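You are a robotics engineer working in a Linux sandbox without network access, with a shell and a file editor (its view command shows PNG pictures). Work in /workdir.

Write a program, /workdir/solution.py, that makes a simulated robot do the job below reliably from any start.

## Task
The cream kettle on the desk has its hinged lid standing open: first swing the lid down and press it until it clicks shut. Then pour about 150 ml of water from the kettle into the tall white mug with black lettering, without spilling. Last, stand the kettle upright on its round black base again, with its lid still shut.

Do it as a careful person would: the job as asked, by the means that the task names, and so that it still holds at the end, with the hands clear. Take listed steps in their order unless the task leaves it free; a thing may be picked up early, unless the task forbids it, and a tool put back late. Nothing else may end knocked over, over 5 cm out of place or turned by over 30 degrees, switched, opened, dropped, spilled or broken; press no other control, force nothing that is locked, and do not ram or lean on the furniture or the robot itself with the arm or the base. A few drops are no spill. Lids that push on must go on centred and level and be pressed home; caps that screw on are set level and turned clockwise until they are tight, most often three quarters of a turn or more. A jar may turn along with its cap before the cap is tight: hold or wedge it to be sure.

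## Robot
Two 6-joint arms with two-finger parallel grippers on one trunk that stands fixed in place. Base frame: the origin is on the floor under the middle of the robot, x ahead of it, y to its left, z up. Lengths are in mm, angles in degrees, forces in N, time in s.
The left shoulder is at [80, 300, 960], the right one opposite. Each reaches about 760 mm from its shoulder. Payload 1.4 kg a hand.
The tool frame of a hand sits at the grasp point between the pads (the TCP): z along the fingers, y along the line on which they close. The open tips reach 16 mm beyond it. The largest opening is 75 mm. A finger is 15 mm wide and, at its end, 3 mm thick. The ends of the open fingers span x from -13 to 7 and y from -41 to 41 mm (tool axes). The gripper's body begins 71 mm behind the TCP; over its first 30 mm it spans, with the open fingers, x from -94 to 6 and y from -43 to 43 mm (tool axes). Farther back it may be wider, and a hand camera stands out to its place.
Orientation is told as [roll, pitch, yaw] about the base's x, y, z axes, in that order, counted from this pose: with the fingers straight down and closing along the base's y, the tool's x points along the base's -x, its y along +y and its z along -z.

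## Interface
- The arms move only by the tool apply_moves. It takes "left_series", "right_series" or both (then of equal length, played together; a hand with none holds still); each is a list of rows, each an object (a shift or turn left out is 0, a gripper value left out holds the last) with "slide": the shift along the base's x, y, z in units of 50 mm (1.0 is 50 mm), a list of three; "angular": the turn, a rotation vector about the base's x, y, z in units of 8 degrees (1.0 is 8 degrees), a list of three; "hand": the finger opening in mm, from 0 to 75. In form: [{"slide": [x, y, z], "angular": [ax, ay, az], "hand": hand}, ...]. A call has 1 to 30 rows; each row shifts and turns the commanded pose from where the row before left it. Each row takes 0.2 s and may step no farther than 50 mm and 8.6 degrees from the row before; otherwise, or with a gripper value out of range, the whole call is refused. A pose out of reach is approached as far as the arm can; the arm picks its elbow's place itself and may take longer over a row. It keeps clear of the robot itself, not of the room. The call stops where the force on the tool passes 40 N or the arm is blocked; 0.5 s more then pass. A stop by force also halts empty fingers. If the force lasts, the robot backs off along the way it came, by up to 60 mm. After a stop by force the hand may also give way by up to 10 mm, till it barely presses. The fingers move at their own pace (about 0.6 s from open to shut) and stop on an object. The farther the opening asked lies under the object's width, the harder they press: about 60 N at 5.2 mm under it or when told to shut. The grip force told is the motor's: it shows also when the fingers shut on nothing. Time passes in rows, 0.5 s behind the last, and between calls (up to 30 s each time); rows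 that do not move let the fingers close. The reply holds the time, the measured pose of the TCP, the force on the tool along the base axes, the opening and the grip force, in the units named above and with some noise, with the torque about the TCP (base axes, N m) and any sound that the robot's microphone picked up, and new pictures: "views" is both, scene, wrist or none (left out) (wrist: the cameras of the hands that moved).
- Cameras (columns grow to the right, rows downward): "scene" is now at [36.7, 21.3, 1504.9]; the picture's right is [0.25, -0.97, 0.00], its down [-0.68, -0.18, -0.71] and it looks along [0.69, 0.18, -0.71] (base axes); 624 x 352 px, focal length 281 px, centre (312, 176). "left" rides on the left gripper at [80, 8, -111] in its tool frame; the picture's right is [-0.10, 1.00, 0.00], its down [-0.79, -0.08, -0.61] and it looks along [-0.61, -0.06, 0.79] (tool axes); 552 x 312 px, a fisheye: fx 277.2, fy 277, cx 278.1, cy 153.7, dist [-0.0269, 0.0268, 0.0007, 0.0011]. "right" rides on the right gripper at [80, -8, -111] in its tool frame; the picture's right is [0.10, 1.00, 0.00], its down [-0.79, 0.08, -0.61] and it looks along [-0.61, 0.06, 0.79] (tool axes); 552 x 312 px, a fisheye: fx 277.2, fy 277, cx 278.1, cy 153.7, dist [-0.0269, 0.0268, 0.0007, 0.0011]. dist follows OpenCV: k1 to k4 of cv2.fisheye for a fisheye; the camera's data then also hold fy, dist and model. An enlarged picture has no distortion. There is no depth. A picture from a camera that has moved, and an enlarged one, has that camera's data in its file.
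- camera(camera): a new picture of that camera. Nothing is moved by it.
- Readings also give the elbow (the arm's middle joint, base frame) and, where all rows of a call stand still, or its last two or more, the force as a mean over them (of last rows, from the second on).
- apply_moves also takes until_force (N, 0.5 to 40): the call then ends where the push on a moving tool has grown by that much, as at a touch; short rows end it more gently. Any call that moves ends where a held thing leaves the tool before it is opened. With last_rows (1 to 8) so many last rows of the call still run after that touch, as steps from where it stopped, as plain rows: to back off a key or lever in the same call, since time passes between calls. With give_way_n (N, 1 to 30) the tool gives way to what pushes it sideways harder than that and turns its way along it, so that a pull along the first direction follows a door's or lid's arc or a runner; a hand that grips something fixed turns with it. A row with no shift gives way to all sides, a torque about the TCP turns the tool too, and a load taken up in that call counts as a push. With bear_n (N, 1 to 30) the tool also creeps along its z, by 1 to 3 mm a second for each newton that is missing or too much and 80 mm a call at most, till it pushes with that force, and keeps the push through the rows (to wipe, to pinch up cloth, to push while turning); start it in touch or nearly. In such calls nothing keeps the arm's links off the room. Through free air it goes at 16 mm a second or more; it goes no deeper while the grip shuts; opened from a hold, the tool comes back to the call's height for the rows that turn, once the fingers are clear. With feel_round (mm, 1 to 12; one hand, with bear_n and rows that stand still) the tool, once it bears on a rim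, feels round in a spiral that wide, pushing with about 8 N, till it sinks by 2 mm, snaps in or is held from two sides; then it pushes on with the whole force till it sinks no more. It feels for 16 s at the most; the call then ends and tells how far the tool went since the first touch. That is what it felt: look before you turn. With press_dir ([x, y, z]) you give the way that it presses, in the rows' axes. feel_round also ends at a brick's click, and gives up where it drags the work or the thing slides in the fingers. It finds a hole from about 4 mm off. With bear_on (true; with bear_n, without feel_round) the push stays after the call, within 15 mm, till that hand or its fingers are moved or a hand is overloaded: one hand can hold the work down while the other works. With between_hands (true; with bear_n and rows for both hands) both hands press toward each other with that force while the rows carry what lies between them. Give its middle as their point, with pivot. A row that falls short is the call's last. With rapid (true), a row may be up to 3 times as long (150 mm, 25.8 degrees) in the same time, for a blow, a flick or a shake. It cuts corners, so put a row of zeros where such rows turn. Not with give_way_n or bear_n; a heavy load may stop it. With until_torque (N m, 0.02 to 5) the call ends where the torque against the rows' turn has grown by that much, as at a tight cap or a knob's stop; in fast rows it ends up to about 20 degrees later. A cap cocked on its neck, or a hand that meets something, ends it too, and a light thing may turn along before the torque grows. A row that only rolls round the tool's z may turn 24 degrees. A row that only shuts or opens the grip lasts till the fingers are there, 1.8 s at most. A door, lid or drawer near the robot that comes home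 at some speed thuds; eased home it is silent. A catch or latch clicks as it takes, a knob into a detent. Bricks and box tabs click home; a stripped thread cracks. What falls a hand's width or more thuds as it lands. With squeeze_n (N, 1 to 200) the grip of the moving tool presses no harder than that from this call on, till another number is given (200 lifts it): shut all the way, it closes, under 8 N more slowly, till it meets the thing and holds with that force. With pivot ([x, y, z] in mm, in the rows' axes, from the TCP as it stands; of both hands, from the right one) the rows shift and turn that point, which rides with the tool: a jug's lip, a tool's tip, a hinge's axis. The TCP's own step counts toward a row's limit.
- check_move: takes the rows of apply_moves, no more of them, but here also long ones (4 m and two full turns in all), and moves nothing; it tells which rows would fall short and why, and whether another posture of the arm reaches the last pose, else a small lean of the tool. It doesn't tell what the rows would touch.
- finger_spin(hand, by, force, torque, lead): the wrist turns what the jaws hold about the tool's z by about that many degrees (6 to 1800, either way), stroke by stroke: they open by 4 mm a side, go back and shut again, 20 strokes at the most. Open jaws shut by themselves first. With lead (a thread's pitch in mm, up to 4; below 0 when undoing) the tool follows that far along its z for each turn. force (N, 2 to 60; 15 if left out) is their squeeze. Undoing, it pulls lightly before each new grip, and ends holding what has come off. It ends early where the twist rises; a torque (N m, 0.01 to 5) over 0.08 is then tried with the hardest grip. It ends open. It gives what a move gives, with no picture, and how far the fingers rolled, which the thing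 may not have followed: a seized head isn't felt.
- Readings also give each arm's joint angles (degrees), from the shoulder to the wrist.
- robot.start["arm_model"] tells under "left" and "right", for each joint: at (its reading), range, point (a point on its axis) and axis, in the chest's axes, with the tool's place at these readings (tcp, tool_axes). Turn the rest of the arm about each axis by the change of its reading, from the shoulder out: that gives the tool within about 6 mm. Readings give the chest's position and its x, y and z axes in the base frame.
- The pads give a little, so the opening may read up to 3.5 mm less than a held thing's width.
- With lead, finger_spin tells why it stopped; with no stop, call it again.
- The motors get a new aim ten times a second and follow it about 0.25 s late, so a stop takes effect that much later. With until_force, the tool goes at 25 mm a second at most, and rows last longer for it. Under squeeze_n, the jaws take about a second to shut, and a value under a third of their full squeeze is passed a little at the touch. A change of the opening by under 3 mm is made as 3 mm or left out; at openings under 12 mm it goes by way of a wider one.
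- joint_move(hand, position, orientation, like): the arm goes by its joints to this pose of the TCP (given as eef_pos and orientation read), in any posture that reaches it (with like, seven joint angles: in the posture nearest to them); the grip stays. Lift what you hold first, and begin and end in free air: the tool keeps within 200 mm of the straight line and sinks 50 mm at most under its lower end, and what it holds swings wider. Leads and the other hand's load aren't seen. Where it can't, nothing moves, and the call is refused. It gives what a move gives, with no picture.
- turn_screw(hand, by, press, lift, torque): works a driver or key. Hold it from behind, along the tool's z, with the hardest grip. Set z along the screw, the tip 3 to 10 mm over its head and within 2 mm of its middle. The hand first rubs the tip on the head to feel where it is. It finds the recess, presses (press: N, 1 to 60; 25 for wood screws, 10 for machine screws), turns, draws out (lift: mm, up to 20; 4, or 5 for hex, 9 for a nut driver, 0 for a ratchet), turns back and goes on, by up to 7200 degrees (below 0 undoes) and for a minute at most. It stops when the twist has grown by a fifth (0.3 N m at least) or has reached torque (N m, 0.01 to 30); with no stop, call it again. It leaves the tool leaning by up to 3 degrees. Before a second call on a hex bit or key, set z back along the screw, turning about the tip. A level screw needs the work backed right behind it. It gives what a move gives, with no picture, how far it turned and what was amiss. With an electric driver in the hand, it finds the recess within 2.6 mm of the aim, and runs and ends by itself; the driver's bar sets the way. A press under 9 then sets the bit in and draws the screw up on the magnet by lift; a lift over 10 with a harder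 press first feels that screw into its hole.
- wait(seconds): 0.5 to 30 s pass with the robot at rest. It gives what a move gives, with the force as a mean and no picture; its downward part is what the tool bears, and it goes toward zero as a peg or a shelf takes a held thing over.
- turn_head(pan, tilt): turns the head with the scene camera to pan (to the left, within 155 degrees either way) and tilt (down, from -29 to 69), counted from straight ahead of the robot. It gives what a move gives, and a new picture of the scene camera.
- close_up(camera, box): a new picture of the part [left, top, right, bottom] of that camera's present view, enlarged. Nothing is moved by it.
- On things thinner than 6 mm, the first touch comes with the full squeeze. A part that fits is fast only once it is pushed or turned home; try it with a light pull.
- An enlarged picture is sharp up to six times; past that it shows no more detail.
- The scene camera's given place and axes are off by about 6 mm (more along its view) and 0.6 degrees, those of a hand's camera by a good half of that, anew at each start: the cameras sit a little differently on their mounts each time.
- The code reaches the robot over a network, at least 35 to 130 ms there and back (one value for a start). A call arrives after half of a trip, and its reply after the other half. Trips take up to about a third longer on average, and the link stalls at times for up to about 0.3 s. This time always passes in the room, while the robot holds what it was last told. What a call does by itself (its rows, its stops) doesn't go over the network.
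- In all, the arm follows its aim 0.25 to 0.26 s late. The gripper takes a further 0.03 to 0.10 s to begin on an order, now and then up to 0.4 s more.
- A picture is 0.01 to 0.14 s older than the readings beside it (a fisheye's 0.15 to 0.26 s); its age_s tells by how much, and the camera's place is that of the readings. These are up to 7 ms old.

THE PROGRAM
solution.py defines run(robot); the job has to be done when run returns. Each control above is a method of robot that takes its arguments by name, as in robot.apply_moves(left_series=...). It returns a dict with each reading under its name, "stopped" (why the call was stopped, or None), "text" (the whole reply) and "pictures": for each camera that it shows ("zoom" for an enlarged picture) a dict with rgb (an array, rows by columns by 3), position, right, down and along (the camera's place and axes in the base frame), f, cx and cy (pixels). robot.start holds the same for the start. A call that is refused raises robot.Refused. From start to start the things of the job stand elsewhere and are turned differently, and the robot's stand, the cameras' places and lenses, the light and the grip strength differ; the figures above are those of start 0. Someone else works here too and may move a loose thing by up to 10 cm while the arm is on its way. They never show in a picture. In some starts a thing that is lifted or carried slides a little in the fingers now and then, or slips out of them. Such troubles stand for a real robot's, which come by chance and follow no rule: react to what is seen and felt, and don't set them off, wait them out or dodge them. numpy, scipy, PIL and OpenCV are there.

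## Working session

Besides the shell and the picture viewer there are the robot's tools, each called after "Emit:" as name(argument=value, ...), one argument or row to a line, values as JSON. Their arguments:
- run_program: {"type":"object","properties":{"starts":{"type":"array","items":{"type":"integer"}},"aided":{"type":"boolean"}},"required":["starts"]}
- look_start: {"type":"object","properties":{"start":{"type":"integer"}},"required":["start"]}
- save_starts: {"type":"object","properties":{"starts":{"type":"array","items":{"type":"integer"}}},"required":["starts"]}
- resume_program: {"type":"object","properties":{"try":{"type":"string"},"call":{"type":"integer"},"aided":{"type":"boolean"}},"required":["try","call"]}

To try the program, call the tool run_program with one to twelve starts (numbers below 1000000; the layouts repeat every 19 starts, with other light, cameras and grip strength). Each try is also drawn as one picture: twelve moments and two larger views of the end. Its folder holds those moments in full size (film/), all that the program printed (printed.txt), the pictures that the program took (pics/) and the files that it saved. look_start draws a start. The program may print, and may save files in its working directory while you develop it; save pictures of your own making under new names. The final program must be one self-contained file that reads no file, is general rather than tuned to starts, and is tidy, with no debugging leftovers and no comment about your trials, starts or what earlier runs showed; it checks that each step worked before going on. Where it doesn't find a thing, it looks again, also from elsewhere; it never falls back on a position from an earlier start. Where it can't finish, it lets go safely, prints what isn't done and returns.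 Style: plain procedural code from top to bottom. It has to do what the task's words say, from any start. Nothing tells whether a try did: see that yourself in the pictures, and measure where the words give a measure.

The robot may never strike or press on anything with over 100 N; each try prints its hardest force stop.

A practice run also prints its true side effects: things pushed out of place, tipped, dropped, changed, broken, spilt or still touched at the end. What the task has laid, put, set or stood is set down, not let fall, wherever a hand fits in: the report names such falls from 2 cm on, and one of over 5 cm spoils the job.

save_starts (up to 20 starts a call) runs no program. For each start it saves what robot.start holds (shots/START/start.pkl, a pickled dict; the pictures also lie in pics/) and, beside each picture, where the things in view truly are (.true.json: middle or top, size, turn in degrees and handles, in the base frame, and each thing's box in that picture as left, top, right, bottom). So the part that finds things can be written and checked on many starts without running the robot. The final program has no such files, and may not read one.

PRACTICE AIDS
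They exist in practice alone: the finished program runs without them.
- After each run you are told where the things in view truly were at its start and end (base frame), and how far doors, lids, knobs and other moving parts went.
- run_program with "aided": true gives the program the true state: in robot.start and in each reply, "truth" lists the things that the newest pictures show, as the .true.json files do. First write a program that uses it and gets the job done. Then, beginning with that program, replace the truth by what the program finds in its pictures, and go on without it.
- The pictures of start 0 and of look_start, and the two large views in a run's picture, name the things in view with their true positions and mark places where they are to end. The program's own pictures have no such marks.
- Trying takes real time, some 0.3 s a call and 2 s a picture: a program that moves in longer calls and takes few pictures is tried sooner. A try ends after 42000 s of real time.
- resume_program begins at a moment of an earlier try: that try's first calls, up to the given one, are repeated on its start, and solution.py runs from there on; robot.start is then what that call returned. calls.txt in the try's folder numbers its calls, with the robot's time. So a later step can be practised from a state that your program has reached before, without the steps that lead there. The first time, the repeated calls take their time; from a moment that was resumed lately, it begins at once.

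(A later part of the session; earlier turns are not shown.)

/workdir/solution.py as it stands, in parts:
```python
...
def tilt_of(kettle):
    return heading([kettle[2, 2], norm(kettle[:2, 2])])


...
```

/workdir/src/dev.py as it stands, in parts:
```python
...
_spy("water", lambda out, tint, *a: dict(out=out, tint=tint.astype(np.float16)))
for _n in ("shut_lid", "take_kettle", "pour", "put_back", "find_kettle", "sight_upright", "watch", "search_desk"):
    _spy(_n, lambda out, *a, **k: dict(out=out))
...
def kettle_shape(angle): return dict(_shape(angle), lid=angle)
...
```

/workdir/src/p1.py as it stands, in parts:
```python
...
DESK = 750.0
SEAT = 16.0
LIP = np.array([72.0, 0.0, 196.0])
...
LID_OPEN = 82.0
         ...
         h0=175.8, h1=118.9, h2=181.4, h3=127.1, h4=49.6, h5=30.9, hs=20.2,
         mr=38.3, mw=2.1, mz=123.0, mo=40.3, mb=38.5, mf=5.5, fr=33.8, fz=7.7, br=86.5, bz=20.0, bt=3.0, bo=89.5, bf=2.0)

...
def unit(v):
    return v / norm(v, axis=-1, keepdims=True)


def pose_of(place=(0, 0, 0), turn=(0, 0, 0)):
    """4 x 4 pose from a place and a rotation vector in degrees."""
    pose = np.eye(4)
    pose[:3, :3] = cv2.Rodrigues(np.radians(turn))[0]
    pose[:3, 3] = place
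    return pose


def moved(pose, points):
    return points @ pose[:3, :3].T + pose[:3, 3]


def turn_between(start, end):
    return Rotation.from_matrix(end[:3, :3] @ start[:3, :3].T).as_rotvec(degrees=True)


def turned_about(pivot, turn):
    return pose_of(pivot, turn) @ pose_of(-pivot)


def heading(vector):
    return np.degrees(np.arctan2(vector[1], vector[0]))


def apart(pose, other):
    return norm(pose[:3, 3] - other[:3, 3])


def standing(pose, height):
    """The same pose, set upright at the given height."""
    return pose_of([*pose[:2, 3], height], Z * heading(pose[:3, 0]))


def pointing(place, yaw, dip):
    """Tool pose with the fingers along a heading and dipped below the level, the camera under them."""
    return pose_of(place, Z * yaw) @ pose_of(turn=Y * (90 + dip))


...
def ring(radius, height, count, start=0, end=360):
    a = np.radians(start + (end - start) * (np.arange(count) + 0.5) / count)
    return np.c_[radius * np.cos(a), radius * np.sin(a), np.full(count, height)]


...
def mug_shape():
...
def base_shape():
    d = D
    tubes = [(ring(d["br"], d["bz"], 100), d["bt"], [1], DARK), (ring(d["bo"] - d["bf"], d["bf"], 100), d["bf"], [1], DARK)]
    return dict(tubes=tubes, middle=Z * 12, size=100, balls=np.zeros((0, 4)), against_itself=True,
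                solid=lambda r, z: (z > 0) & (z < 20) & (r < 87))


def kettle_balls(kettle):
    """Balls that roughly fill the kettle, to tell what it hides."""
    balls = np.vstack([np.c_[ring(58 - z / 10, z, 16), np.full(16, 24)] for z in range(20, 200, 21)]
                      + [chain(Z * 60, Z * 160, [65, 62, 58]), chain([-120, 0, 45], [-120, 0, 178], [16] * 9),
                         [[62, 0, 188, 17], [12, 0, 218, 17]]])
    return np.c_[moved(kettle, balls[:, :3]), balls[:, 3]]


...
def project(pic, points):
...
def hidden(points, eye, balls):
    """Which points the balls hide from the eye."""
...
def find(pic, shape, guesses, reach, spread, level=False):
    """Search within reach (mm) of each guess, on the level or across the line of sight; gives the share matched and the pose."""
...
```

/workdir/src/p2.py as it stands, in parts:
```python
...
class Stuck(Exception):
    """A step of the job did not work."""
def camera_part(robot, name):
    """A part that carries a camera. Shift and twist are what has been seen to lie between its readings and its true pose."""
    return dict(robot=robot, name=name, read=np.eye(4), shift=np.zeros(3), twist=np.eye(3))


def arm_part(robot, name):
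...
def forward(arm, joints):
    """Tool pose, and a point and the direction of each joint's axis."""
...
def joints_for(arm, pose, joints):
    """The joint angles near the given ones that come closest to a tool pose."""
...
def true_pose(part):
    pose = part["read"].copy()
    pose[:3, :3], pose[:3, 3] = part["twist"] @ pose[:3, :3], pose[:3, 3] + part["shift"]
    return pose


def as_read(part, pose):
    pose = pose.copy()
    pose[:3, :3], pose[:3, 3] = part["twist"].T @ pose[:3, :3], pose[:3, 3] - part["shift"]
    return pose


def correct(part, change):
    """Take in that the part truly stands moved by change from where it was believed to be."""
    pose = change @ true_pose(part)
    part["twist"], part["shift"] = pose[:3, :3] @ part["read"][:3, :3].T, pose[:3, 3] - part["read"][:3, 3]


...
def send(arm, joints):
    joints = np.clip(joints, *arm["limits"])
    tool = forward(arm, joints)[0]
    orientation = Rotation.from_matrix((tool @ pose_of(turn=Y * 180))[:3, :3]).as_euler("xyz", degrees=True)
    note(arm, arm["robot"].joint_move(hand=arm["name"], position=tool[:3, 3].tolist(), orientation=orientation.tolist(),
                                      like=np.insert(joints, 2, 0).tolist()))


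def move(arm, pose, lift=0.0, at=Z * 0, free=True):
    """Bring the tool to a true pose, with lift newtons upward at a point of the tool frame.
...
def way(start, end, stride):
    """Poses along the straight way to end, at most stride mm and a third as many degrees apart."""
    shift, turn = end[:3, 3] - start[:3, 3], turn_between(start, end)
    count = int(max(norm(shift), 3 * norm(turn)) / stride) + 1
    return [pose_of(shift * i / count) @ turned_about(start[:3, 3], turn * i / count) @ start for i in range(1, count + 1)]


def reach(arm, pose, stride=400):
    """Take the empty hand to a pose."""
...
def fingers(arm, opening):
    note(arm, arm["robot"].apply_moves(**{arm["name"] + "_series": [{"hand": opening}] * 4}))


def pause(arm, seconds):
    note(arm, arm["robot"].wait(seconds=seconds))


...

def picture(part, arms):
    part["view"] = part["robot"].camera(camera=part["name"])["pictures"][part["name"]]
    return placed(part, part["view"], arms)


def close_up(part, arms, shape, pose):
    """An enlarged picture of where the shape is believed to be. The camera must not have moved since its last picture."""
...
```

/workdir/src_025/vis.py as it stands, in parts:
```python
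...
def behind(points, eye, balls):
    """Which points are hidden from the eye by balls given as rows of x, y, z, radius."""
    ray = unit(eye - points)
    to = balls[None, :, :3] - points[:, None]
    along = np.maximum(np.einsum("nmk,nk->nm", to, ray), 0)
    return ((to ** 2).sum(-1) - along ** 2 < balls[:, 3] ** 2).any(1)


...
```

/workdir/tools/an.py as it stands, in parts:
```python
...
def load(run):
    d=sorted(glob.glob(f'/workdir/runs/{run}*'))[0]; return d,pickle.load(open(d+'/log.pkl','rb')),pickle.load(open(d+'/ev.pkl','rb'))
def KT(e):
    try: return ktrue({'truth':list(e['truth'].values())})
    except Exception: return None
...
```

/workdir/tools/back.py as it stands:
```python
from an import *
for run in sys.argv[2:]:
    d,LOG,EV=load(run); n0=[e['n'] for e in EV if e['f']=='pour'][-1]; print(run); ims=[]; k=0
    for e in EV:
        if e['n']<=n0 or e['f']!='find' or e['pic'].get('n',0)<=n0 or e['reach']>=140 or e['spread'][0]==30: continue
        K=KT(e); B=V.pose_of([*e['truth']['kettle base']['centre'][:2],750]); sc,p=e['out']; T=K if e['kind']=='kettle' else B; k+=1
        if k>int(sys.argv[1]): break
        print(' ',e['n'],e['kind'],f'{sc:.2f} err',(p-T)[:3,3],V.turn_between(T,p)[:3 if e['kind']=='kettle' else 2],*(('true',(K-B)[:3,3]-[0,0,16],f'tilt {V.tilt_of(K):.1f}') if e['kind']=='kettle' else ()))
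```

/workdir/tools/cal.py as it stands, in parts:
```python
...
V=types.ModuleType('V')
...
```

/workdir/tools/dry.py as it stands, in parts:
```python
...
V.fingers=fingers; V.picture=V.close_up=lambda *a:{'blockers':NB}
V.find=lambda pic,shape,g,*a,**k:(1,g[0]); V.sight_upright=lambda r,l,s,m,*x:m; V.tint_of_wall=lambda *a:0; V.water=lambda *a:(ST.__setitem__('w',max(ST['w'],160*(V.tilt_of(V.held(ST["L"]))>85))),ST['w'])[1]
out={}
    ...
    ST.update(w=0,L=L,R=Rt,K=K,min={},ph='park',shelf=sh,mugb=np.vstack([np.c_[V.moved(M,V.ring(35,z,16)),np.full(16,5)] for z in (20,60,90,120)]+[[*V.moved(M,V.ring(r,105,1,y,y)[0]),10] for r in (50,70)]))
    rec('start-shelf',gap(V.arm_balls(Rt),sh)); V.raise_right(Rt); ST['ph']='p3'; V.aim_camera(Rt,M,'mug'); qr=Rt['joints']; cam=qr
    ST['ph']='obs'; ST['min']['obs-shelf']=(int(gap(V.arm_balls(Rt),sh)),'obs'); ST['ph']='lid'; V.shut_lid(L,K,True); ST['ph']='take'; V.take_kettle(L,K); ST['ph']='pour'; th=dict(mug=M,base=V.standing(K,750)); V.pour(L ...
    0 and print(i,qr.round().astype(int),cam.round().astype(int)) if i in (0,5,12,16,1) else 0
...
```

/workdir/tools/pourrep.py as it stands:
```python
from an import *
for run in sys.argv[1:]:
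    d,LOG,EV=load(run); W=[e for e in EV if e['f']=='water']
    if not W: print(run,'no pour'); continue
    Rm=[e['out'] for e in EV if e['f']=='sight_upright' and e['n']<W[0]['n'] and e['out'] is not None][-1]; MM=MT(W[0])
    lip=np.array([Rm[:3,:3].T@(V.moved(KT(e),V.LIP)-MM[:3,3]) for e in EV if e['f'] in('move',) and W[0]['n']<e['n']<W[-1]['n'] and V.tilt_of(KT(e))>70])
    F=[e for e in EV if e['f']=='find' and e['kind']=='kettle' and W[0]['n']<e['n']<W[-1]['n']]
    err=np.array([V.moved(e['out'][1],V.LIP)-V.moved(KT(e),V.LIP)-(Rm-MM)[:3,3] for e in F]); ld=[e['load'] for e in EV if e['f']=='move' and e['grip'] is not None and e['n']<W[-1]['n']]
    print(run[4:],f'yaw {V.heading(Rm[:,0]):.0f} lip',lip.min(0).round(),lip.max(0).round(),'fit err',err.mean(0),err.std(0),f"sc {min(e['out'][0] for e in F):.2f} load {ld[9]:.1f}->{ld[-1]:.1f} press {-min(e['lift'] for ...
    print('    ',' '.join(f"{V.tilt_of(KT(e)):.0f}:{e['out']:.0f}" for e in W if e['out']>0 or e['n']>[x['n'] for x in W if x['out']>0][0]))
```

View /workdir/v/o.png

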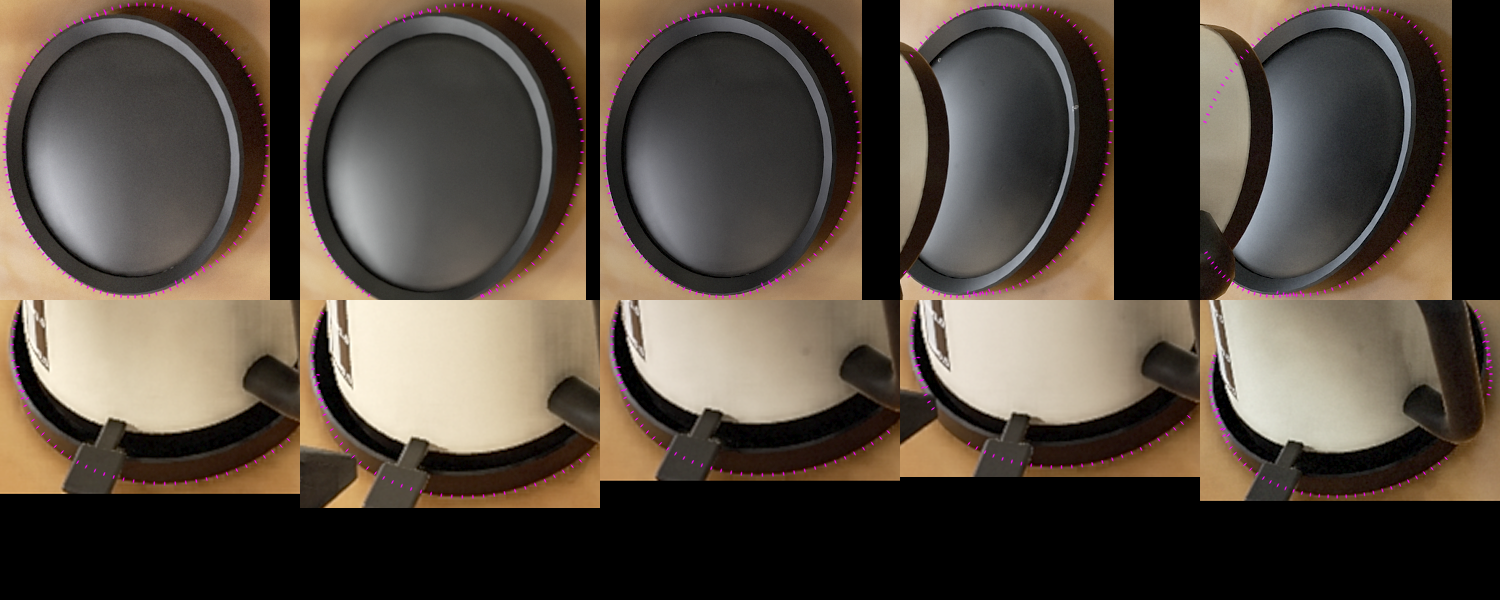

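```bash
cd /workdir && cp -r src src_031 && cat > src/p3.py <<'EOF'


ON_DESK = [30, 30, 7, 0.7, 0.7, 8]     # how far a thing may lie from its guess (mm, degrees): seen from the head,
FLAT = [30, 30, 1, 0.3, 0.3, 1]        # the same once the head is set true,
FROM_HAND = [15, 15, 15, 4, 4, 4]      # seen from a hand or held in one,
AGAIN = [8, 8, 8, 1.5, 1.5, 1.5]       # and when it has been seen just before
MATCHED = 0.4                          # the least share of an outline that must be seen
ANYWHERE = [(x, y) for x in (450, 700) for y in (-250, 0, 250)]

RAISED = np.array([22, -12, 85, 58, 60, -90.0])      # joint angles of the right arm: out of the head's view,
WATCHING = np.array([-4, 16, 66, 44, 41, -113.0])    # and with its camera looking down and to the left
RIGHT_EYE = np.array([80.0, -8.0, -111.0])
VIEWPOINT = np.array([30.0, -215.0, 530.0])          # of that camera, counted from the mug


def search_desk(head, arms, shapes, places, height, yaws, spread, what):
    """Find a thing within 150 mm of one of the places, in any of its shapes. Gives that shape's index and the pose."""
    for pan, tilt in ((0, 48), (15, 42), (-15, 54)):
        head["robot"].turn_head(pan=pan, tilt=tilt)
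        pic = picture(head, arms)
        guesses = [pose_of([*place, height], Z * yaw) for place in places for yaw in yaws]
        pose = max((find(pic, shape, guesses, 150, spread, level=True) for shape in shapes), key=lambda fit: fit[0])[1]
        pic = close_up(head, arms, shapes[0], pose)
        guesses = [standing(pose, height) @ pose_of(turn=Z * yaw / 8) for yaw in yaws]
        fits = [find(pic, shape, guesses, 20, spread, level=True) for shape in shapes]
        best = int(np.argmax([fit[0] for fit in fits]))
        if fits[best][0] > MATCHED:
            return best, fits[best][1]
    raise Stuck(f"the {what} was not found")


def find_kettle(head, arms):
    """Gives whether the kettle's lid stands open, and its pose."""
    shapes = [kettle_shape(0), kettle_shape(LID_OPEN)]
    return search_desk(head, arms, shapes, ANYWHERE, DESK + SEAT, range(-180, 180, 45), ON_DESK, "kettle")


def sight_kettle(left, kettle, shape, view, reach_mm, spread):
    """Look from a pose in the kettle's frame. The hand is set true by the standing kettle; gives where that is, as the arm measures."""
    for aside in (0, 25, -25):
        reach(left, kettle @ view @ pose_of([0, aside, -abs(aside)]))
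        pause(left, 0.7)
        matched, seen = find(picture(left, [left]), shape, [kettle], reach_mm, spread, level=True)
        if matched > MATCHED:
            correct(left, kettle @ inv(seen))
            back = pose_of(left["shift"] * [-1, -1, 0])
            correct(left, back)
            return back @ kettle
    raise Stuck("the left hand's camera did not find the kettle")


def raise_right(right):
    """Take the right hand up and away from the shelf beside it, and shut its fingers, which then hide least."""
    move(right, pose_of([-40, 60, 120]) @ true_pose(right), free=False)
    send(right, np.where([0, 1, 1, 1, 0, 0], RAISED, right["joints"]))
    send(right, RAISED)
    fingers(right, 0)


def aim_camera(right, mug):
    """Hold the right hand's camera where it looks down into the mug from the side."""
    tool = forward(right, WATCHING)[0]
    tool[:3, 3] += mug[:3, 3] + VIEWPOINT + Z * right["higher"] - moved(tool, RIGHT_EYE)
    send(right, joints_for(right, tool, WATCHING))


def sight_mug(right, left, mug):
    """Find the mug from the right hand, which is set true by it standing upright on the desk. None if it is not seen."""
    shape, arms = mug_shape(), [right, left]
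    seen = find(behind(picture(right, arms), held(left)), shape, [mug], 140, FROM_HAND, level=True)[1]
    matched, seen = find(behind(close_up(right, arms, shape, seen), held(left)), shape, [seen], 8, FROM_HAND)
    if matched < MATCHED:
        return None
    level = turned_about(true_pose(right)[:3, 3], np.degrees(np.cross(seen[:3, 2], Z)))
    place = moved(level, seen[:3, 3])
    correct(right, pose_of(Z * (DESK - place[2])) @ level)
    return pose_of([*place[:2], DESK], Z * heading(mug[:3, 0]))


def watch_mug(right, left, mug):
    """Follow the mug with the right hand's camera till it is seen from the viewpoint. Gives where it stands."""
    for aside in (0, 0, -50, 50, 0):
        aim_camera(right, pose_of(X * aside) @ mug)
        pause(right, 1.5)
        seen = sight_mug(right, left, mug)
        if seen is not None:
            if apart(seen, mug) < 45:
                return seen
            mug = seen
    raise Stuck("the right hand's camera did not find the mug")


def sight_held(look, left, reach_mm, spread):
    """Where the kettle in the left hand is, in a picture that look takes."""
    for reach_mm, spread in ((reach_mm, spread), (80, FROM_HAND)):
        matched, seen = find(look(), kettle_shape(0), [held(left)], reach_mm, spread)
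        if matched > MATCHED:
            return seen
    raise Stuck("the kettle was not seen in the hand")


def carry_and_sight(look, left, kettle, reach_mm, spread):
    carry(left, kettle)
    pause(left, 0.6)
    correct(left, sight_held(look, left, reach_mm, spread) @ inv(held(left)))


# ---------------------------------------------------------------- the lid

FINGERTIP = np.array([5.0, 0.0, 16.0])


def shut_lid(left, kettle, is_open):
    """Sweep the lid over from behind with the shut fingers, then press harder and harder beside its knob till it clicks."""
    yaw = heading(kettle[:3, 3] - left["points"][0]) - heading(kettle[:3, 0]) + 4
    tip_at = lambda place, dip: pointing(place, yaw, dip) @ pose_of(-FINGERTIP)
    fingers(left, 0)
    view = tip_at(moved(pose_of(Z * 230, Z * yaw), -X * 150), 55)
    kettle = sight_kettle(left, kettle, kettle_shape(LID_OPEN * is_open), view, 120, FROM_HAND)
    left["clicked"] = False
    if is_open:
        reach(left, kettle @ tip_at([-125, 45, 265], 30))
        reach(left, kettle @ tip_at([10, 27, 265], 30), stride=30)
    for dip in (55, 50, 45, 40, 35, 30):
        if joints_for(left, as_read(left, kettle @ tip_at([20, 27, 225], dip)), left["joints"])[2] > 35:
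            break
    reach(left, kettle @ tip_at([20, 27, 235], dip))
    reach(left, kettle @ tip_at([20, 27, 212], dip))
    for force in range(3, 55, 3):
        if left["clicked"]:
            break
        move(left, kettle @ tip_at([20, 27, 203], dip), lift=-force, at=FINGERTIP, free=False)
    move(left, kettle @ tip_at([20, 27, 212], dip), free=False)
    reach(left, kettle @ tip_at([10, 35, 255], 30))
    reach(left, kettle @ tip_at([-90, 130, 260], 30))
    if not left["clicked"]:
        raise Stuck("the lid did not click")
    return kettle


# ---------------------------------------------------------------- holding the kettle

HOVER = 95.0
HOLDING = np.array([0, 30, 120, -50, 100, 0.0])    # joint angles of the left arm


def grip_at(dip):
    """The hand's pose on the handle, in the kettle's frame: it comes from the left, and its camera stays clear of the desk."""
    return pointing([-126, -26, 116 - dip], -90, dip)


def bear(left, kettle, share=1.0, free=True):
    """Move the held kettle to a pose, the arm bearing that share of its weight."""
    if left["opening"] < 10:
        raise Stuck("the kettle slipped out of the fingers")
    tipped = norm(kettle[:2, 2])
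    move(left, kettle @ left["grip"], share * left["load"], moved(inv(left["grip"]), np.array([10 * tipped, 0, 80 + 15 * tipped])), free)


def held(left):
    return true_pose(left) @ inv(left["grip"])


def carry(left, kettle, stride=60):
    for step in way(held(left) @ pose_of(LIP), kettle @ pose_of(LIP), stride):
        bear(left, step @ pose_of(-LIP))


def take_kettle(left, kettle):
    """Grip the handle, as level as the wrist allows for the longest reach, and lift the kettle."""
    shape = kettle_shape(0)
    fingers(left, 44)
    kettle = sight_kettle(left, kettle, shape, pointing([-130, 150, 150], -90, 35), 120, FROM_HAND)
    kettle = sight_kettle(left, kettle, shape, pose_of([0, 75, 10]) @ grip_at(12), 25, AGAIN)
    for dip in range(1, 14):
        if joints_for(left, as_read(left, kettle @ grip_at(dip)), HOLDING)[3] > -70:
            break
    reach(left, kettle @ grip_at(dip), stride=30)
    fingers(left, 0)
    if not 15 < left["opening"] < 28:
        raise Stuck("the fingers did not close on the handle")
    left["grip"], left["load"] = inv(kettle) @ true_pose(left), 11.0
    bear(left, kettle, 0.5, free=False)
    lift_off(left, standing(kettle, kettle[2, 3]))


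def lift_off(left, seat):
    """Raise the kettle from where it stands, learning its weight on the first centimetres."""
    for _ in range(10):
        bear(left, pose_of(Z * 25) @ seat)
        if held(left)[2, 3] > seat[2, 3] + 17:
            break
    for height in (50, HOVER):
        bear(left, pose_of(Z * height) @ seat)


def set_down(left, seat):
    for height in (20, 8):
        bear(left, pose_of(Z * height) @ seat)
    for share in (0.85, 0.5, 0.0):
        bear(left, seat, share, free=False)


def let_go(left):
    """Open the fingers and draw the hand back and up."""
    left["grip"] = None
    start = true_pose(left)
    move(left, start, free=False)
    fingers(left, 44)
    reach(left, start @ pose_of(-Z * 80), stride=30)
    reach(left, pose_of(Z * 60) @ start @ pose_of(-Z * 200))


# ---------------------------------------------------------------- pouring

WANTED = 150.0
MUG_RADIUS, MUG_FLOOR, MUG_RIM = 35.0, 7.0, 125.0
ML_PER_MM = 4.07
POURING = np.array([25, 30, 90, -30, 30, 60.0])       # joint angles of the left arm


def tint_of_wall(pic, mug, kettle):
    """Blue against red on the mug's far inner wall, by height (rows, half a millimetre each) and angle; masked where hidden."""
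    far = heading(mug[:3, 3] - pic["position"])
    points = mug[:3, 3] + ring(MUG_RADIUS, 0, 40, far - 45, far + 45) + np.arange(0, 100, 0.5)[:, None, None] * Z
    pixels = project(pic, points).astype(np.float32)
    rgb = cv2.remap(cv2.GaussianBlur(pic["rgb"].astype(np.float32), (0, 0), 1.0), pixels, None, cv2.INTER_LINEAR) + 3
    covered = hidden(points[::10], pic["position"], kettle_balls(kettle)).repeat(10, axis=0)
    return np.ma.masked_array(np.log(rgb[..., 2] / rgb[..., 0]), covered)


def water(tint):
    """Millilitres in the mug, or 0 if no water's edge shows: water is bluer than the dry wall above it."""
    profile = np.ma.median(tint, axis=1)
    step = (sum(profile[i:i - 20] - profile[i + 11:len(tint) + i - 9] for i in range(10)) / 10).filled(0)
    step *= (tint.count(axis=1)[20:] > 8) & (np.arange(len(step)) > 22)
    return (step.argmax() / 2 + 5 - MUG_FLOOR) * ML_PER_MM if step.max() > 0.04 else 0.0


def over_mug(mug, tilt):
    """The kettle's pose at a tilt: its lip comes down to the mug as its body swings up out of the way."""
    back, high = (np.interp(tilt, [43, 52, 60], steps) for steps in ([35, 20, 12], [110, 62, 33]))
    return mug @ pose_of([-back, 0, MUG_RIM + high], Y * tilt) @ pose_of(-LIP)


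def beside_mug(mug):
    return pose_of(mug[:3, 3] + Y * 235, Z * 28) @ over_mug(np.eye(4), 40)


def facing(left, mug):
    """The mug's pose, turned to the way of pouring: with the kettle as far to the left as the arm is at ease with."""
    for yaw in range(-8, 30, 2):
        mug = pose_of(mug[:3, 3], Z * yaw)
        first, last = (joints_for(left, over_mug(mug, tilt) @ left["grip"], POURING) for tilt in (43, 86))
        if first[4] > 15 and last[2] > 22:
            break
    return mug


def keep_lip(right, left):
    """Learn from the right hand's camera where the lip truly is; that tells its distance less well than its direction."""
    lip = moved(held(left), LIP)
    miss = moved(sight_held(lambda: picture(right, [right, left]), left, 12, AGAIN), LIP) - lip
    sight = unit(lip - moved(true_pose(right), RIGHT_EYE))
    correct(left, pose_of(miss - 0.8 * (miss @ sight) * sight))


def fill(left, right, mug):
    """Tip the kettle degree by degree with its lip kept over the mug, till the mug holds enough. Gives how much that is."""
    look = lambda: water(tint_of_wall(close_up(right, [right, left], mug_shape(), mug), mug, held(left)))
    tilt, amount = 57.0, look()
    for _ in range(3):
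        gain = 0.0
        while amount + 0.4 * gain < WANTED - 3 and tilt < 98:
            tilt += 2.0 if amount == 0 else 1.0 if gain < 10 else 0.0
            bear(left, over_mug(mug, tilt))
            keep_lip(right, left)
            now = look()
            gain = min(now - amount, 30) if now else 15.0 * (amount > 0)
            amount = now or amount + gain
        bear(left, pose_of(Z * 8) @ over_mug(mug, tilt - 9))
        pause(left, 3)
        amount = look() or amount
        if amount > WANTED - 12:
            break
        tilt -= 2
        bear(left, over_mug(mug, tilt - 3))
    return amount


def pour(left, right, things):
    carry(left, beside_mug(things["mug"]))
    mug = things["mug"] = facing(left, watch_mug(right, left, things["mug"]))
    look = lambda: picture(right, [right, left])
    try:
        carry_and_sight(look, left, over_mug(mug, 43), 50, FROM_HAND)
        seen = sight_mug(right, left, mug)
        if seen is None or apart(seen, mug) > 15:
            raise Stuck("the mug is no longer where it was")
        mug = seen
        for tilt in (50, 57):
            carry_and_sight(look, left, over_mug(mug, tilt), 20, FROM_HAND)
        carry(left, over_mug(mug, 57))
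        return fill(left, right, mug)
    finally:
        for tilt in (60, 52, 43):
            if tilt < tilt_of(held(left)):
                carry(left, over_mug(mug, tilt))
        carry(left, beside_mug(mug))


# ---------------------------------------------------------------- putting it back

def put_back(left, head, arms, things):
    """Hold the kettle aside while the head finds its base, lower it onto that, and let go once it is seen to stand there."""
    carry(left, pose_of([0, 180, HOVER]) @ things["seat"])
    base = search_desk(head, arms, [base_shape()], [things["seat"][:2, 3]], DESK, [0], FLAT, "base")[1]
    seat = things["seat"] = pose_of([*base[:2, 3], DESK + SEAT], Z * heading(things["seat"][:3, 0]))
    look = lambda: close_up(head, arms, kettle_shape(0), held(left))
    for height, reach_mm, spread in ((HOVER, 50, FROM_HAND), (50, 20, FROM_HAND), (25, 12, AGAIN)):
        carry_and_sight(look, left, pose_of(Z * height) @ seat, reach_mm, spread)
    set_down(left, seat)
    pause(left, 0.6)
    seen = sight_held(look, left, 15, FROM_HAND)
    if tilt_of(seen) > 4 or apart(seen, seat) > 12:
        lift_off(left, standing(held(left), DESK + SEAT))
        raise Stuck("the kettle did not come to stand on its base")
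    let_go(left)


def check_kettle(head, arms):
    """The kettle must stand upright with its lid shut and the rim of its base showing round its foot."""
    is_open, kettle = find_kettle(head, arms)
    pic = behind(close_up(head, arms, kettle_shape(0), kettle), kettle)
    matched = find(pic, base_shape(), [kettle @ pose_of(-Z * SEAT)], 8, [5, 5, 1, 0.3, 0.3, 1], level=True)[0]
    if is_open or tilt_of(kettle) > 2.5 or matched < 0.25:
        raise Stuck("the kettle does not stand shut and upright on its base")


def run(robot):
    head, left, right = camera_part(robot, "scene"), arm_part(robot, "left"), arm_part(robot, "right")
    arms, things = [left, right], {}
    todo = dict(lid="shutting the lid", pour="pouring 150 ml into the mug", base="standing the kettle on its base")
    for attempt in range(6):
        try:
            if attempt and (left["grip"] is None or left["opening"] < 10):
                let_go(left)
            if left["grip"] is None:
                raise_right(right)
                is_open, kettle = find_kettle(head, arms)
                if "seat" not in things:
                    things["seat"] = standing(kettle @ pose_of(Z * 100), DESK + SEAT)
                    correct(head, things["seat"] @ inv(kettle))
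                    kettle = things["seat"]
                things["mug"] = standing(search_desk(head, arms, [mug_shape()], ANYWHERE, DESK, [0], FLAT, "mug")[1], DESK)
                aim_camera(right, things["mug"])
                if is_open or "lid" in todo:
                    kettle = shut_lid(left, kettle, is_open)
                    todo.pop("lid", None)
                take_kettle(left, kettle)
                true_there = dict(shift=left["shift"], twist=left["twist"])
            if "pour" in todo and attempt < 4:
                amount = pour(left, right, things)
                print(f"The mug holds about {amount:.0f} ml.")
                del todo["pour"]
            left.update(true_there)
            put_back(left, head, arms, things)
            check_kettle(head, arms)
            del todo["base"]
            break
        except Stuck as trouble:
            print(f"Trouble: {trouble}.")
        except robot.Refused as refusal:
            print(f"A move was refused: {refusal}.")
            right["higher"] += 35
    if todo:
        print("Not done:", ", ".join(todo.values()))
EOF
python3 - <<'EOF'
def edit(p,pairs):
    s=open(p).read()
    for a,b in pairs:
        assert a in s,a
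        s=s.replace(a,b)
    open(p,'w').write(s)
edit('/workdir/src/p1.py',[("br=86.5, bz=20.0, bt=3.0, bo=89.5, bf=2.0","br=88.5, bz=21.1, bt=1.0, bo=89.5, bf=1.0"),
('''def standing(pose, height):''','''def tilt_of(pose):
    return heading([pose[2, 2], norm(pose[:2, 2])])


def standing(pose, height):''')])
edit('/workdir/src/p2.py',[('''def picture(part, arms):''','''def behind(pic, kettle):
    """The picture with what the kettle hides in it, too."""
    return dict(pic, blockers=np.vstack([pic["blockers"], kettle_balls(kettle)]))


def picture(part, arms):''')])
edit('/workdir/src/dev.py',[('"sight_upright", "watch"','"sight_mug", "watch_mug", "check_kettle"')])
edit('/workdir/tools/pourrep.py',[("e['f']=='sight_upright'","e['f'] in('sight_upright','sight_mug')")])
edit('/workdir/tools/dry.py',[("V.sight_upright=lambda r,l,s,m,*x:m;","V.sight_mug=lambda r,l,m:m; V.search_desk=lambda h,a,s,p,*x:(0,V.pose_of([*p[0],750]));"),("V.aim_camera(Rt,M,'mug')","V.aim_camera(Rt,M)"),("base=V.standing(K,750)","seat=K"),("V.put_back(L,Rt,th)","V.put_back(L,None,None,th)")])
open('/workdir/tools/back.py','w').write('''from an import *
for run in sys.argv[2:]:
    d,LOG,EV=load(run); n0=([e['n'] for e in EV if e['f']=='pour']+[0])[0]; o=[]; k=0
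    S=[e for e in EV if e['f']=='find' and e['kind']=='kettle' and e['reach']==20][1]; ref=V.standing(S['out'][1]@V.pose_of(V.Z*100),766)[:3,3]-KT(S)[:3,3]
    for e in EV:
        if e['n']<=n0 or e['f']!='find' or e['reach']>=140 or (e['spread'][0]==30 and e['kind']=='kettle'): continue
        K=KT(e); B=V.pose_of([*e['truth']['kettle base']['centre'][:2],750]); sc,p=e['out']; T=K if e['kind']=='kettle' else B; k+=1
        if k>int(sys.argv[1]): break
        o.append(' '.join(map(str,[e['kind'][0],f'{sc:.2f}',((p-T)[:3,3]-ref).round().astype(int),*((f"{norm(V.turn_between(T,p)[:2]):.1f}",'true',((K-B)[:3,3]-[0,0,16]).round().astype(int),f't{V.tilt_of(K):.1f}') if e['kind']=='kettle' else ())])))
    print(run[4:],' | '.join(o))
''')
EOF
cd tools; python3 dry.py | grep -E "^0|^j|kettle-|left-|cmd|ik"; cd ..; ./build.sh
```

```text
0 3 -8; 1 1 -8; 2 1 -8; 3 3 -8; 4 1 -8; 5 3 -8; 6 1 -8; 7 3 -8; 8 3 -8; 9 1 -8; 10 3 -8; 11 1 -8; 12 1 -8; 13 1 -8; 14 1 -8; 15 3 -8; 16 7 -8; 17 3 -8; 18 5 -8; start-shelf [(-3, 'park', 18), (2, 'park', 16), (41, 'park', 2), (41, 'park', 3)]
-ik [(-164, 'park', 16), (0, 'back', 0), (0, 'back', 1), (0, 'back', 2)]
j1 [(54, 'pour', 5), (57, 'pour', 1), (60, 'pour', 12), (60, 'pour', 16)]
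j2 [(9, 'back', 16), (13, 'back', 0), (13, 'back', 3), (13, 'back', 5)]
j3 [(1, 'back', 6), (1, 'back', 12), (1, 'back', 13), (1, 'back', 14)]
j4 [(14, 'pour', 17), (16, 'pour', 5), (16, 'pour', 16), (16, 'pour', 18)]
j5 [(26, 'pour', 6), (27, 'pour', 5), (27, 'pour', 7), (27, 'pour', 8)]
left-kettle [(10, 'take', 16), (12, 'take', 18), (15, 'take', 0), (15, 'take', 3)]
left-mug [(13, 'take', 17), (15, 'back', 5), (34, 'take', 6), (43, 'take', 8)]
cmd-right [(47, 'pour', 1), (49, 'pour', 12), (50, 'pour', 13), (53, 'pour', 10)]
kettle-mug [(10, 'pour', 4), (10, 'pour', 5), (10, 'pour', 13), (11, 'pour', 8)]
kettle-desk [(60, 'pour', 0), (60, 'pour', 1), (60, 'pour', 2), (60, 'pour', 3)]
kettle-right [(142, 'pour', 12), (142, 'pour', 13), (144, 'pour', 1), (149, 'pour', 5)]
kettle-shelf [(28, 'pour', 12), (31, 'pour', 10), (36, 'pour', 13), (50, 'pour', 3)]
```

Emit:
run_program(
  starts=[54,2,3,4,6,7],
  aided=true,
)

```text
start 54: the simulator could not run this start; take another

start 2: the program ran to its end; ended at 122 s after 182 calls; force stops 0; side effects: none; picture: runs/032_start2/film.png
truly, at the start (base frame, mm): kettle lid middle [613.0, 47.0, 1022.0], turned to 81.7 degrees (shut 0.0, open 82.0); kettle middle [628.0, 63.0, 864.0], turned -135.0 degrees; tall mug middle [522.0, -141.0, 813.0], turned -148.0 degrees; word block middle [488.0, -354.0, 957.0], turned -135.0 degrees; kettle switch middle [543.0, 114.0, 788.0], turned to 0.0 degrees (shut 0.0, open 14.0); sequin jar middle [552.0, -403.0, 983.0], turned -135.0 degrees; sealed sequin tube middle [552.0, -403.0, 976.0], turned -135.0 degrees; sequin jar lid middle [552.0, -403.0, 1062.0], turned -135.0 degrees; sequin jar middle [580.0, -488.0, 983.0], turned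 -135.0 degrees; sealed sequin tube middle [580.0, -488.0, 976.0], turned -135.0 degrees; kettle base middle [651.0, 85.0, 761.0], turned -135.0 degrees; paper holder middle [513.0, -569.0, 1025.0], turned -135.0 degrees; sequin jar lid middle [580.0, -488.0, 1062.0], turned -135.0 degrees; banded paper bundle middle [542.0, -539.0, 1063.0], turned -135.0 degrees; banded paper bundle middle [522.0, -559.0, 1063.0], turned -135.0 degrees; desk top right drawer middle [601.0, 90.0, 636.0], slid to 0.0 (shut 0.0, open 330.0)
truly, at the end (base frame, mm): kettle lid middle [644.0, 84.0, 965.0], turned to -0.0 degrees (shut 0.0, open 82.0); kettle middle [623.0, 65.0, 864.0], turned -135.0 degrees; tall mug middle [522.0, -141.0, 813.0], turned -148.0 degrees; kettle switch middle [538.0, 117.0, 788.0], turned to 0.0 degrees (shut 0.0, open 14.0); sequin jar lid middle [552.0, -403.0, 1062.0], turned -135.0 degrees; kettle base middle [650.0, 85.0, 761.0], turned -135.0 degrees; word block middle [488.0, -354.0, 957.0], turned -135.0 degrees; sealed sequin tube middle [552.0, -403.0, 976.0], turned -135.0 degrees; sequin jar middle [552.0, -403.0, 983.0], turned -135.0 degrees; sequin jar lid middle [580.0, -488.0, 1062.0], turned -135.0 degrees; banded paper bundle middle [542.0, -539.0, 1063.0], turned -135.0 degrees; sealed sequin tube middle [580.0, -488.0, 976.0], turned -135.0 degrees; sequin jar middle [580.0, -488.0, 983.0], turned -135.0 degrees; banded paper bundle middle [522.0, -559.0, 1063.0], turned -135.0 degrees; banded paper bundle middle [502.0, -578.0, 1063.0], turned -135.0 degrees; blue-bordered plaque middle [918.0, -409.0, 1375.0], turned -135.0 degrees
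truly, parts that move: kettle lid turns from 0 (shut) to 82 (open) degrees: 81.7 at the start, -0 to 81.7 on the way, -0 at the end; kettle switch turns from 0 (shut) to 14 (open) degrees: 0 at the start, 0 to 0 on the way, 0 at the end; desk top right drawer slides from 0 (shut) to 330 (open) mm: 0 at the start, 0 to 0 on the way, 0 at the end
The mug holds about 144 ml.

start 3: the program ran to its end; ended at 121 s after 175 calls; force stops 0; side effects: none; picture: runs/032_start3/film.png
truly, at the start (base frame, mm): kettle lid middle [578.0, 82.0, 1022.0], turned to 81.7 degrees (shut 0.0, open 82.0); kettle middle [593.0, 98.0, 864.0], turned -135.0 degrees; tall mug middle [553.0, -166.0, 813.0], turned -15.0 degrees; word block middle [453.0, -318.0, 957.0], turned -135.0 degrees; kettle switch middle [508.0, 149.0, 788.0], turned to 0.0 degrees (shut 0.0, open 14.0); sequin jar middle [516.0, -368.0, 983.0], turned -135.0 degrees; sealed sequin tube middle [516.0, -368.0, 976.0], turned -135.0 degrees; kettle base middle [615.0, 120.0, 761.0], turned -135.0 degrees; sequin jar lid middle [516.0, -368.0, 1062.0], turned -135.0 degrees; sequin jar middle [544.0, -453.0, 983.0], turned -135.0 degrees; sealed sequin tube middle [544.0, -453.0, 976.0], turned -135.0 degrees; desk top right drawer middle [566.0, 125.0, 636.0], slid to 0.0 (shut 0.0, open 330.0); sequin jar lid middle [544.0, -453.0, 1062.0], turned -135.0 degrees; paper holder middle [477.0, -534.0, 1025.0], turned -135.0 degrees; banded paper bundle middle [506.0, -503.0, 1063.0], turned -135.0 degrees; banded paper bundle middle [486.0, -523.0, 1063.0], turned -135.0 degrees
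truly, at the end (base frame, mm): kettle lid middle [614.0, 117.0, 965.0], turned to -0.0 degrees (shut 0.0, open 82.0); kettle middle [594.0, 98.0, 864.0], turned -135.0 degrees; tall mug middle [553.0, -166.0, 813.0], turned -15.0 degrees; kettle base top [615.0, 120.0, 767.0], turned -15.0 degrees; kettle switch middle [509.0, 149.0, 788.0], turned to 0.0 degrees (shut 0.0, open 14.0); sequin jar lid middle [516.0, -368.0, 1062.0], turned -135.0 degrees; sequin jar lid middle [544.0, -453.0, 1062.0], turned -135.0 degrees; sealed sequin tube middle [516.0, -368.0, 976.0], turned -135.0 degrees; sequin jar middle [516.0, -368.0, 983.0], turned -135.0 degrees; kettle base middle [615.0, 120.0, 761.0], turned -135.0 degrees; word block middle [453.0, -318.0, 957.0], turned -135.0 degrees; banded paper bundle middle [506.0, -503.0, 1063.0], turned -135.0 degrees; sealed sequin tube middle [544.0, -453.0, 976.0], turned -135.0 degrees; sequin jar middle [544.0, -453.0, 983.0], turned -135.0 degrees; banded paper bundle middle [486.0, -523.0, 1063.0], turned -135.0 degrees; banded paper bundle middle [467.0, -543.0, 1063.0], turned -135.0 degrees
truly, parts that move: kettle lid turns from 0 (shut) to 82 (open) degrees: 81.7 at the start, -0 to 81.7 on the way, -0 at the end; kettle switch turns from 0 (shut) to 14 (open) degrees: 0 at the start, 0 to 0 on the way, 0 at the end; desk top right drawer slides from 0 (shut) to 330 (open) mm: 0 at the start, 0 to 0 on the way, 0 at the end
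The mug holds about 153 ml.

start 4: the program ran to its end; ended at 127 s after 193 calls; force stops 0; side effects: none; picture: runs/032_start4/film.png
truly, at the start (base frame, mm): kettle lid middle [613.0, 47.0, 1022.0], turned to 81.7 degrees (shut 0.0, open 82.0); kettle middle [628.0, 63.0, 864.0], turned -135.0 degrees; tall mug middle [481.0, -127.0, 813.0], turned 164.0 degrees; word block middle [488.0, -354.0, 957.0], turned -135.0 degrees; kettle switch middle [543.0, 114.0, 788.0], turned to 0.0 degrees (shut 0.0, open 14.0); sequin jar middle [552.0, -403.0, 983.0], turned -135.0 degrees; sealed sequin tube middle [552.0, -403.0, 976.0], turned -135.0 degrees; sequin jar lid middle [552.0, -403.0, 1062.0], turned -135.0 degrees; sequin jar middle [580.0, -488.0, 983.0], turned -135.0 degrees; sealed sequin tube middle [580.0, -488.0, 976.0], turned -135.0 degrees; kettle base middle [651.0, 85.0, 761.0], turned -135.0 degrees; paper holder middle [513.0, -569.0, 1025.0], turned -135.0 degrees; sequin jar lid middle [580.0, -488.0, 1062.0], turned -135.0 degrees; banded paper bundle middle [542.0, -539.0, 1063.0], turned -135.0 degrees; banded paper bundle middle [522.0, -559.0, 1063.0], turned -135.0 degrees; banded paper bundle middle [502.0, -578.0, 1063.0], turned -135.0 degrees
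truly, at the end (base frame, mm): kettle lid middle [650.0, 80.0, 965.0], turned to -0.0 degrees (shut 0.0, open 82.0); kettle middle [629.0, 60.0, 864.0], turned -135.0 degrees; tall mug middle [481.0, -127.0, 813.0], turned 164.0 degrees; kettle switch middle [544.0, 112.0, 788.0], turned to 0.0 degrees (shut 0.0, open 14.0); sequin jar lid middle [552.0, -403.0, 1062.0], turned -135.0 degrees; kettle base middle [650.0, 84.0, 761.0], turned -135.0 degrees; word block middle [488.0, -354.0, 957.0], turned -135.0 degrees; sealed sequin tube middle [552.0, -403.0, 976.0], turned -135.0 degrees; sequin jar middle [552.0, -403.0, 983.0], turned -135.0 degrees; sequin jar lid middle [580.0, -488.0, 1062.0], turned -135.0 degrees; banded paper bundle middle [542.0, -539.0, 1063.0], turned -135.0 degrees; sealed sequin tube middle [580.0, -488.0, 976.0], turned -135.0 degrees; sequin jar middle [580.0, -488.0, 983.0], turned -135.0 degrees; banded paper bundle middle [522.0, -559.0, 1063.0], turned -135.0 degrees; banded paper bundle middle [502.0, -578.0, 1063.0], turned -135.0 degrees; banded paper bundle middle [482.0, -598.0, 1063.0], turned -135.0 degrees
truly, parts that move: kettle lid turns from 0 (shut) to 82 (open) degrees: 81.7 at the start, -0 to 81.7 on the way, -0 at the end; kettle switch turns from 0 (shut) to 14 (open) degrees: 0 at the start, 0 to 0 on the way, 0 at the end; desk top right drawer slides from 0 (shut) to 330 (open) mm: 0 at the start, 0 to 0 on the way, 0 at the end
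The mug holds about 157 ml.

start 6: the program ran to its end; ended at 168 s after 228 calls; force stops 0; side effects: none; picture: runs/032_start6/film.png
truly, at the start (base frame, mm): kettle lid middle [613.0, 118.0, 1022.0], turned to 81.7 degrees (shut 0.0, open 82.0); kettle middle [628.0, 133.0, 864.0], turned -135.0 degrees; tall mug middle [518.0, -55.0, 813.0], turned 79.0 degrees; word block middle [488.0, -283.0, 957.0], turned -135.0 degrees; kettle switch middle [543.0, 185.0, 788.0], turned to 0.0 degrees (shut 0.0, open 14.0); sequin jar middle [552.0, -332.0, 983.0], turned -135.0 degrees; sealed sequin tube middle [552.0, -332.0, 976.0], turned -135.0 degrees; sequin jar lid middle [552.0, -332.0, 1062.0], turned -135.0 degrees; kettle base middle [651.0, 156.0, 761.0], turned -135.0 degrees; sequin jar middle [580.0, -417.0, 983.0], turned -135.0 degrees; sealed sequin tube middle [580.0, -417.0, 976.0], turned -135.0 degrees; desk top right drawer middle [601.0, 160.0, 636.0], slid to 0.0 (shut 0.0, open 330.0); paper holder middle [513.0, -499.0, 1025.0], turned -135.0 degrees; banded paper bundle middle [522.0, -488.0, 1063.0], turned -135.0 degrees; banded paper bundle middle [542.0, -468.0, 1063.0], turned -135.0 degrees; sequin jar lid middle [580.0, -417.0, 1062.0], turned -135.0 degrees
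truly, at the end (base frame, mm): kettle lid middle [653.0, 153.0, 965.0], turned to -0.0 degrees (shut 0.0, open 82.0); kettle middle [633.0, 133.0, 864.0], turned -134.0 degrees; tall mug middle [518.0, -55.0, 813.0], turned 79.0 degrees; kettle switch middle [547.0, 183.0, 788.0], turned to 0.0 degrees (shut 0.0, open 14.0); sequin jar lid middle [552.0, -332.0, 1062.0], turned -135.0 degrees; kettle base middle [650.0, 156.0, 761.0], turned -135.0 degrees; word block middle [488.0, -283.0, 957.0], turned -135.0 degrees; sealed sequin tube middle [552.0, -332.0, 976.0], turned -135.0 degrees; sequin jar middle [552.0, -332.0, 983.0], turned -135.0 degrees; sequin jar lid middle [580.0, -417.0, 1062.0], turned -135.0 degrees; banded paper bundle middle [542.0, -468.0, 1063.0], turned -135.0 degrees; sealed sequin tube middle [580.0, -417.0, 976.0], turned -135.0 degrees; sequin jar middle [580.0, -417.0, 983.0], turned -135.0 degrees; banded paper bundle middle [522.0, -488.0, 1063.0], turned -135.0 degrees; banded paper bundle middle [502.0, -508.0, 1063.0], turned -135.0 degrees; banded paper bundle middle [482.0, -528.0, 1063.0], turned -135.0 degrees
truly, parts that move: kettle lid turns from 0 (shut) to 82 (open) degrees: 81.7 at the start, -0 to 81.7 on the way, -0 at the end; kettle switch turns from 0 (shut) to 14 (open) degrees: 0 at the start, 0 to 0 on the way, 0 at the end; desk top right drawer slides from 0 (shut) to 330 (open) mm: 0 at the start, 0 to 0 on the way, 0 at the end
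Trouble: the left hand's camera did not find the kettle.
The mug holds about 165 ml.

start 7: the program ran to its end; ended at 127 s after 196 calls; force stops 0; side effects: none; picture: runs/032_start7/film.png
truly, at the start (base frame, mm): kettle lid middle [578.0, 82.0, 1022.0], turned to 81.7 degrees (shut 0.0, open 82.0); kettle middle [593.0, 98.0, 864.0], turned -135.0 degrees; tall mug middle [496.0, -89.0, 813.0], turned 134.0 degrees; word block middle [453.0, -318.0, 957.0], turned -135.0 degrees; kettle switch middle [508.0, 149.0, 788.0], turned to 0.0 degrees (shut 0.0, open 14.0); sequin jar middle [516.0, -368.0, 983.0], turned -135.0 degrees; sealed sequin tube middle [516.0, -368.0, 976.0], turned -135.0 degrees; sequin jar lid middle [516.0, -368.0, 1062.0], turned -135.0 degrees; kettle base middle [615.0, 120.0, 761.0], turned -135.0 degrees; sequin jar middle [544.0, -453.0, 983.0], turned -135.0 degrees; sealed sequin tube middle [544.0, -453.0, 976.0], turned -135.0 degrees; desk top right drawer middle [566.0, 125.0, 636.0], slid to 0.0 (shut 0.0, open 330.0); sequin jar lid middle [544.0, -453.0, 1062.0], turned -135.0 degrees; paper holder middle [477.0, -534.0, 1025.0], turned -135.0 degrees; banded paper bundle middle [506.0, -503.0, 1063.0], turned -135.0 degrees; banded paper bundle middle [486.0, -523.0, 1063.0], turned -135.0 degrees
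truly, at the end (base frame, mm): kettle lid middle [615.0, 116.0, 965.0], turned to -0.0 degrees (shut 0.0, open 82.0); kettle middle [595.0, 97.0, 864.0], turned -135.0 degrees; tall mug middle [496.0, -89.0, 813.0], turned 134.0 degrees; kettle base top [615.0, 120.0, 767.0], turned -15.0 degrees; kettle switch middle [509.0, 147.0, 788.0], turned to 0.0 degrees (shut 0.0, open 14.0); sequin jar lid middle [516.0, -368.0, 1062.0], turned -135.0 degrees; kettle base middle [615.0, 120.0, 761.0], turned -135.0 degrees; sequin jar lid middle [544.0, -453.0, 1062.0], turned -135.0 degrees; sealed sequin tube middle [516.0, -368.0, 976.0], turned -135.0 degrees; sequin jar middle [516.0, -368.0, 983.0], turned -135.0 degrees; word block middle [453.0, -318.0, 957.0], turned -135.0 degrees; banded paper bundle middle [506.0, -503.0, 1063.0], turned -135.0 degrees; sealed sequin tube middle [544.0, -453.0, 976.0], turned -135.0 degrees; sequin jar middle [544.0, -453.0, 983.0], turned -135.0 degrees; banded paper bundle middle [486.0, -523.0, 1063.0], turned -135.0 degrees; banded paper bundle middle [467.0, -543.0, 1063.0], turned -135.0 degrees
truly, parts that move: kettle lid turns from 0 (shut) to 82 (open) degrees: 81.7 at the start, -0 to 81.7 on the way, -0 at the end; kettle switch turns from 0 (shut) to 14 (open) degrees: 0 at the start, 0 to 0 on the way, 0 at the end; desk top right drawer slides from 0 (shut) to 330 (open) mm: 0 at the start, 0 to 0 on the way, 0 at the end
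The mug holds about 171 ml.
```

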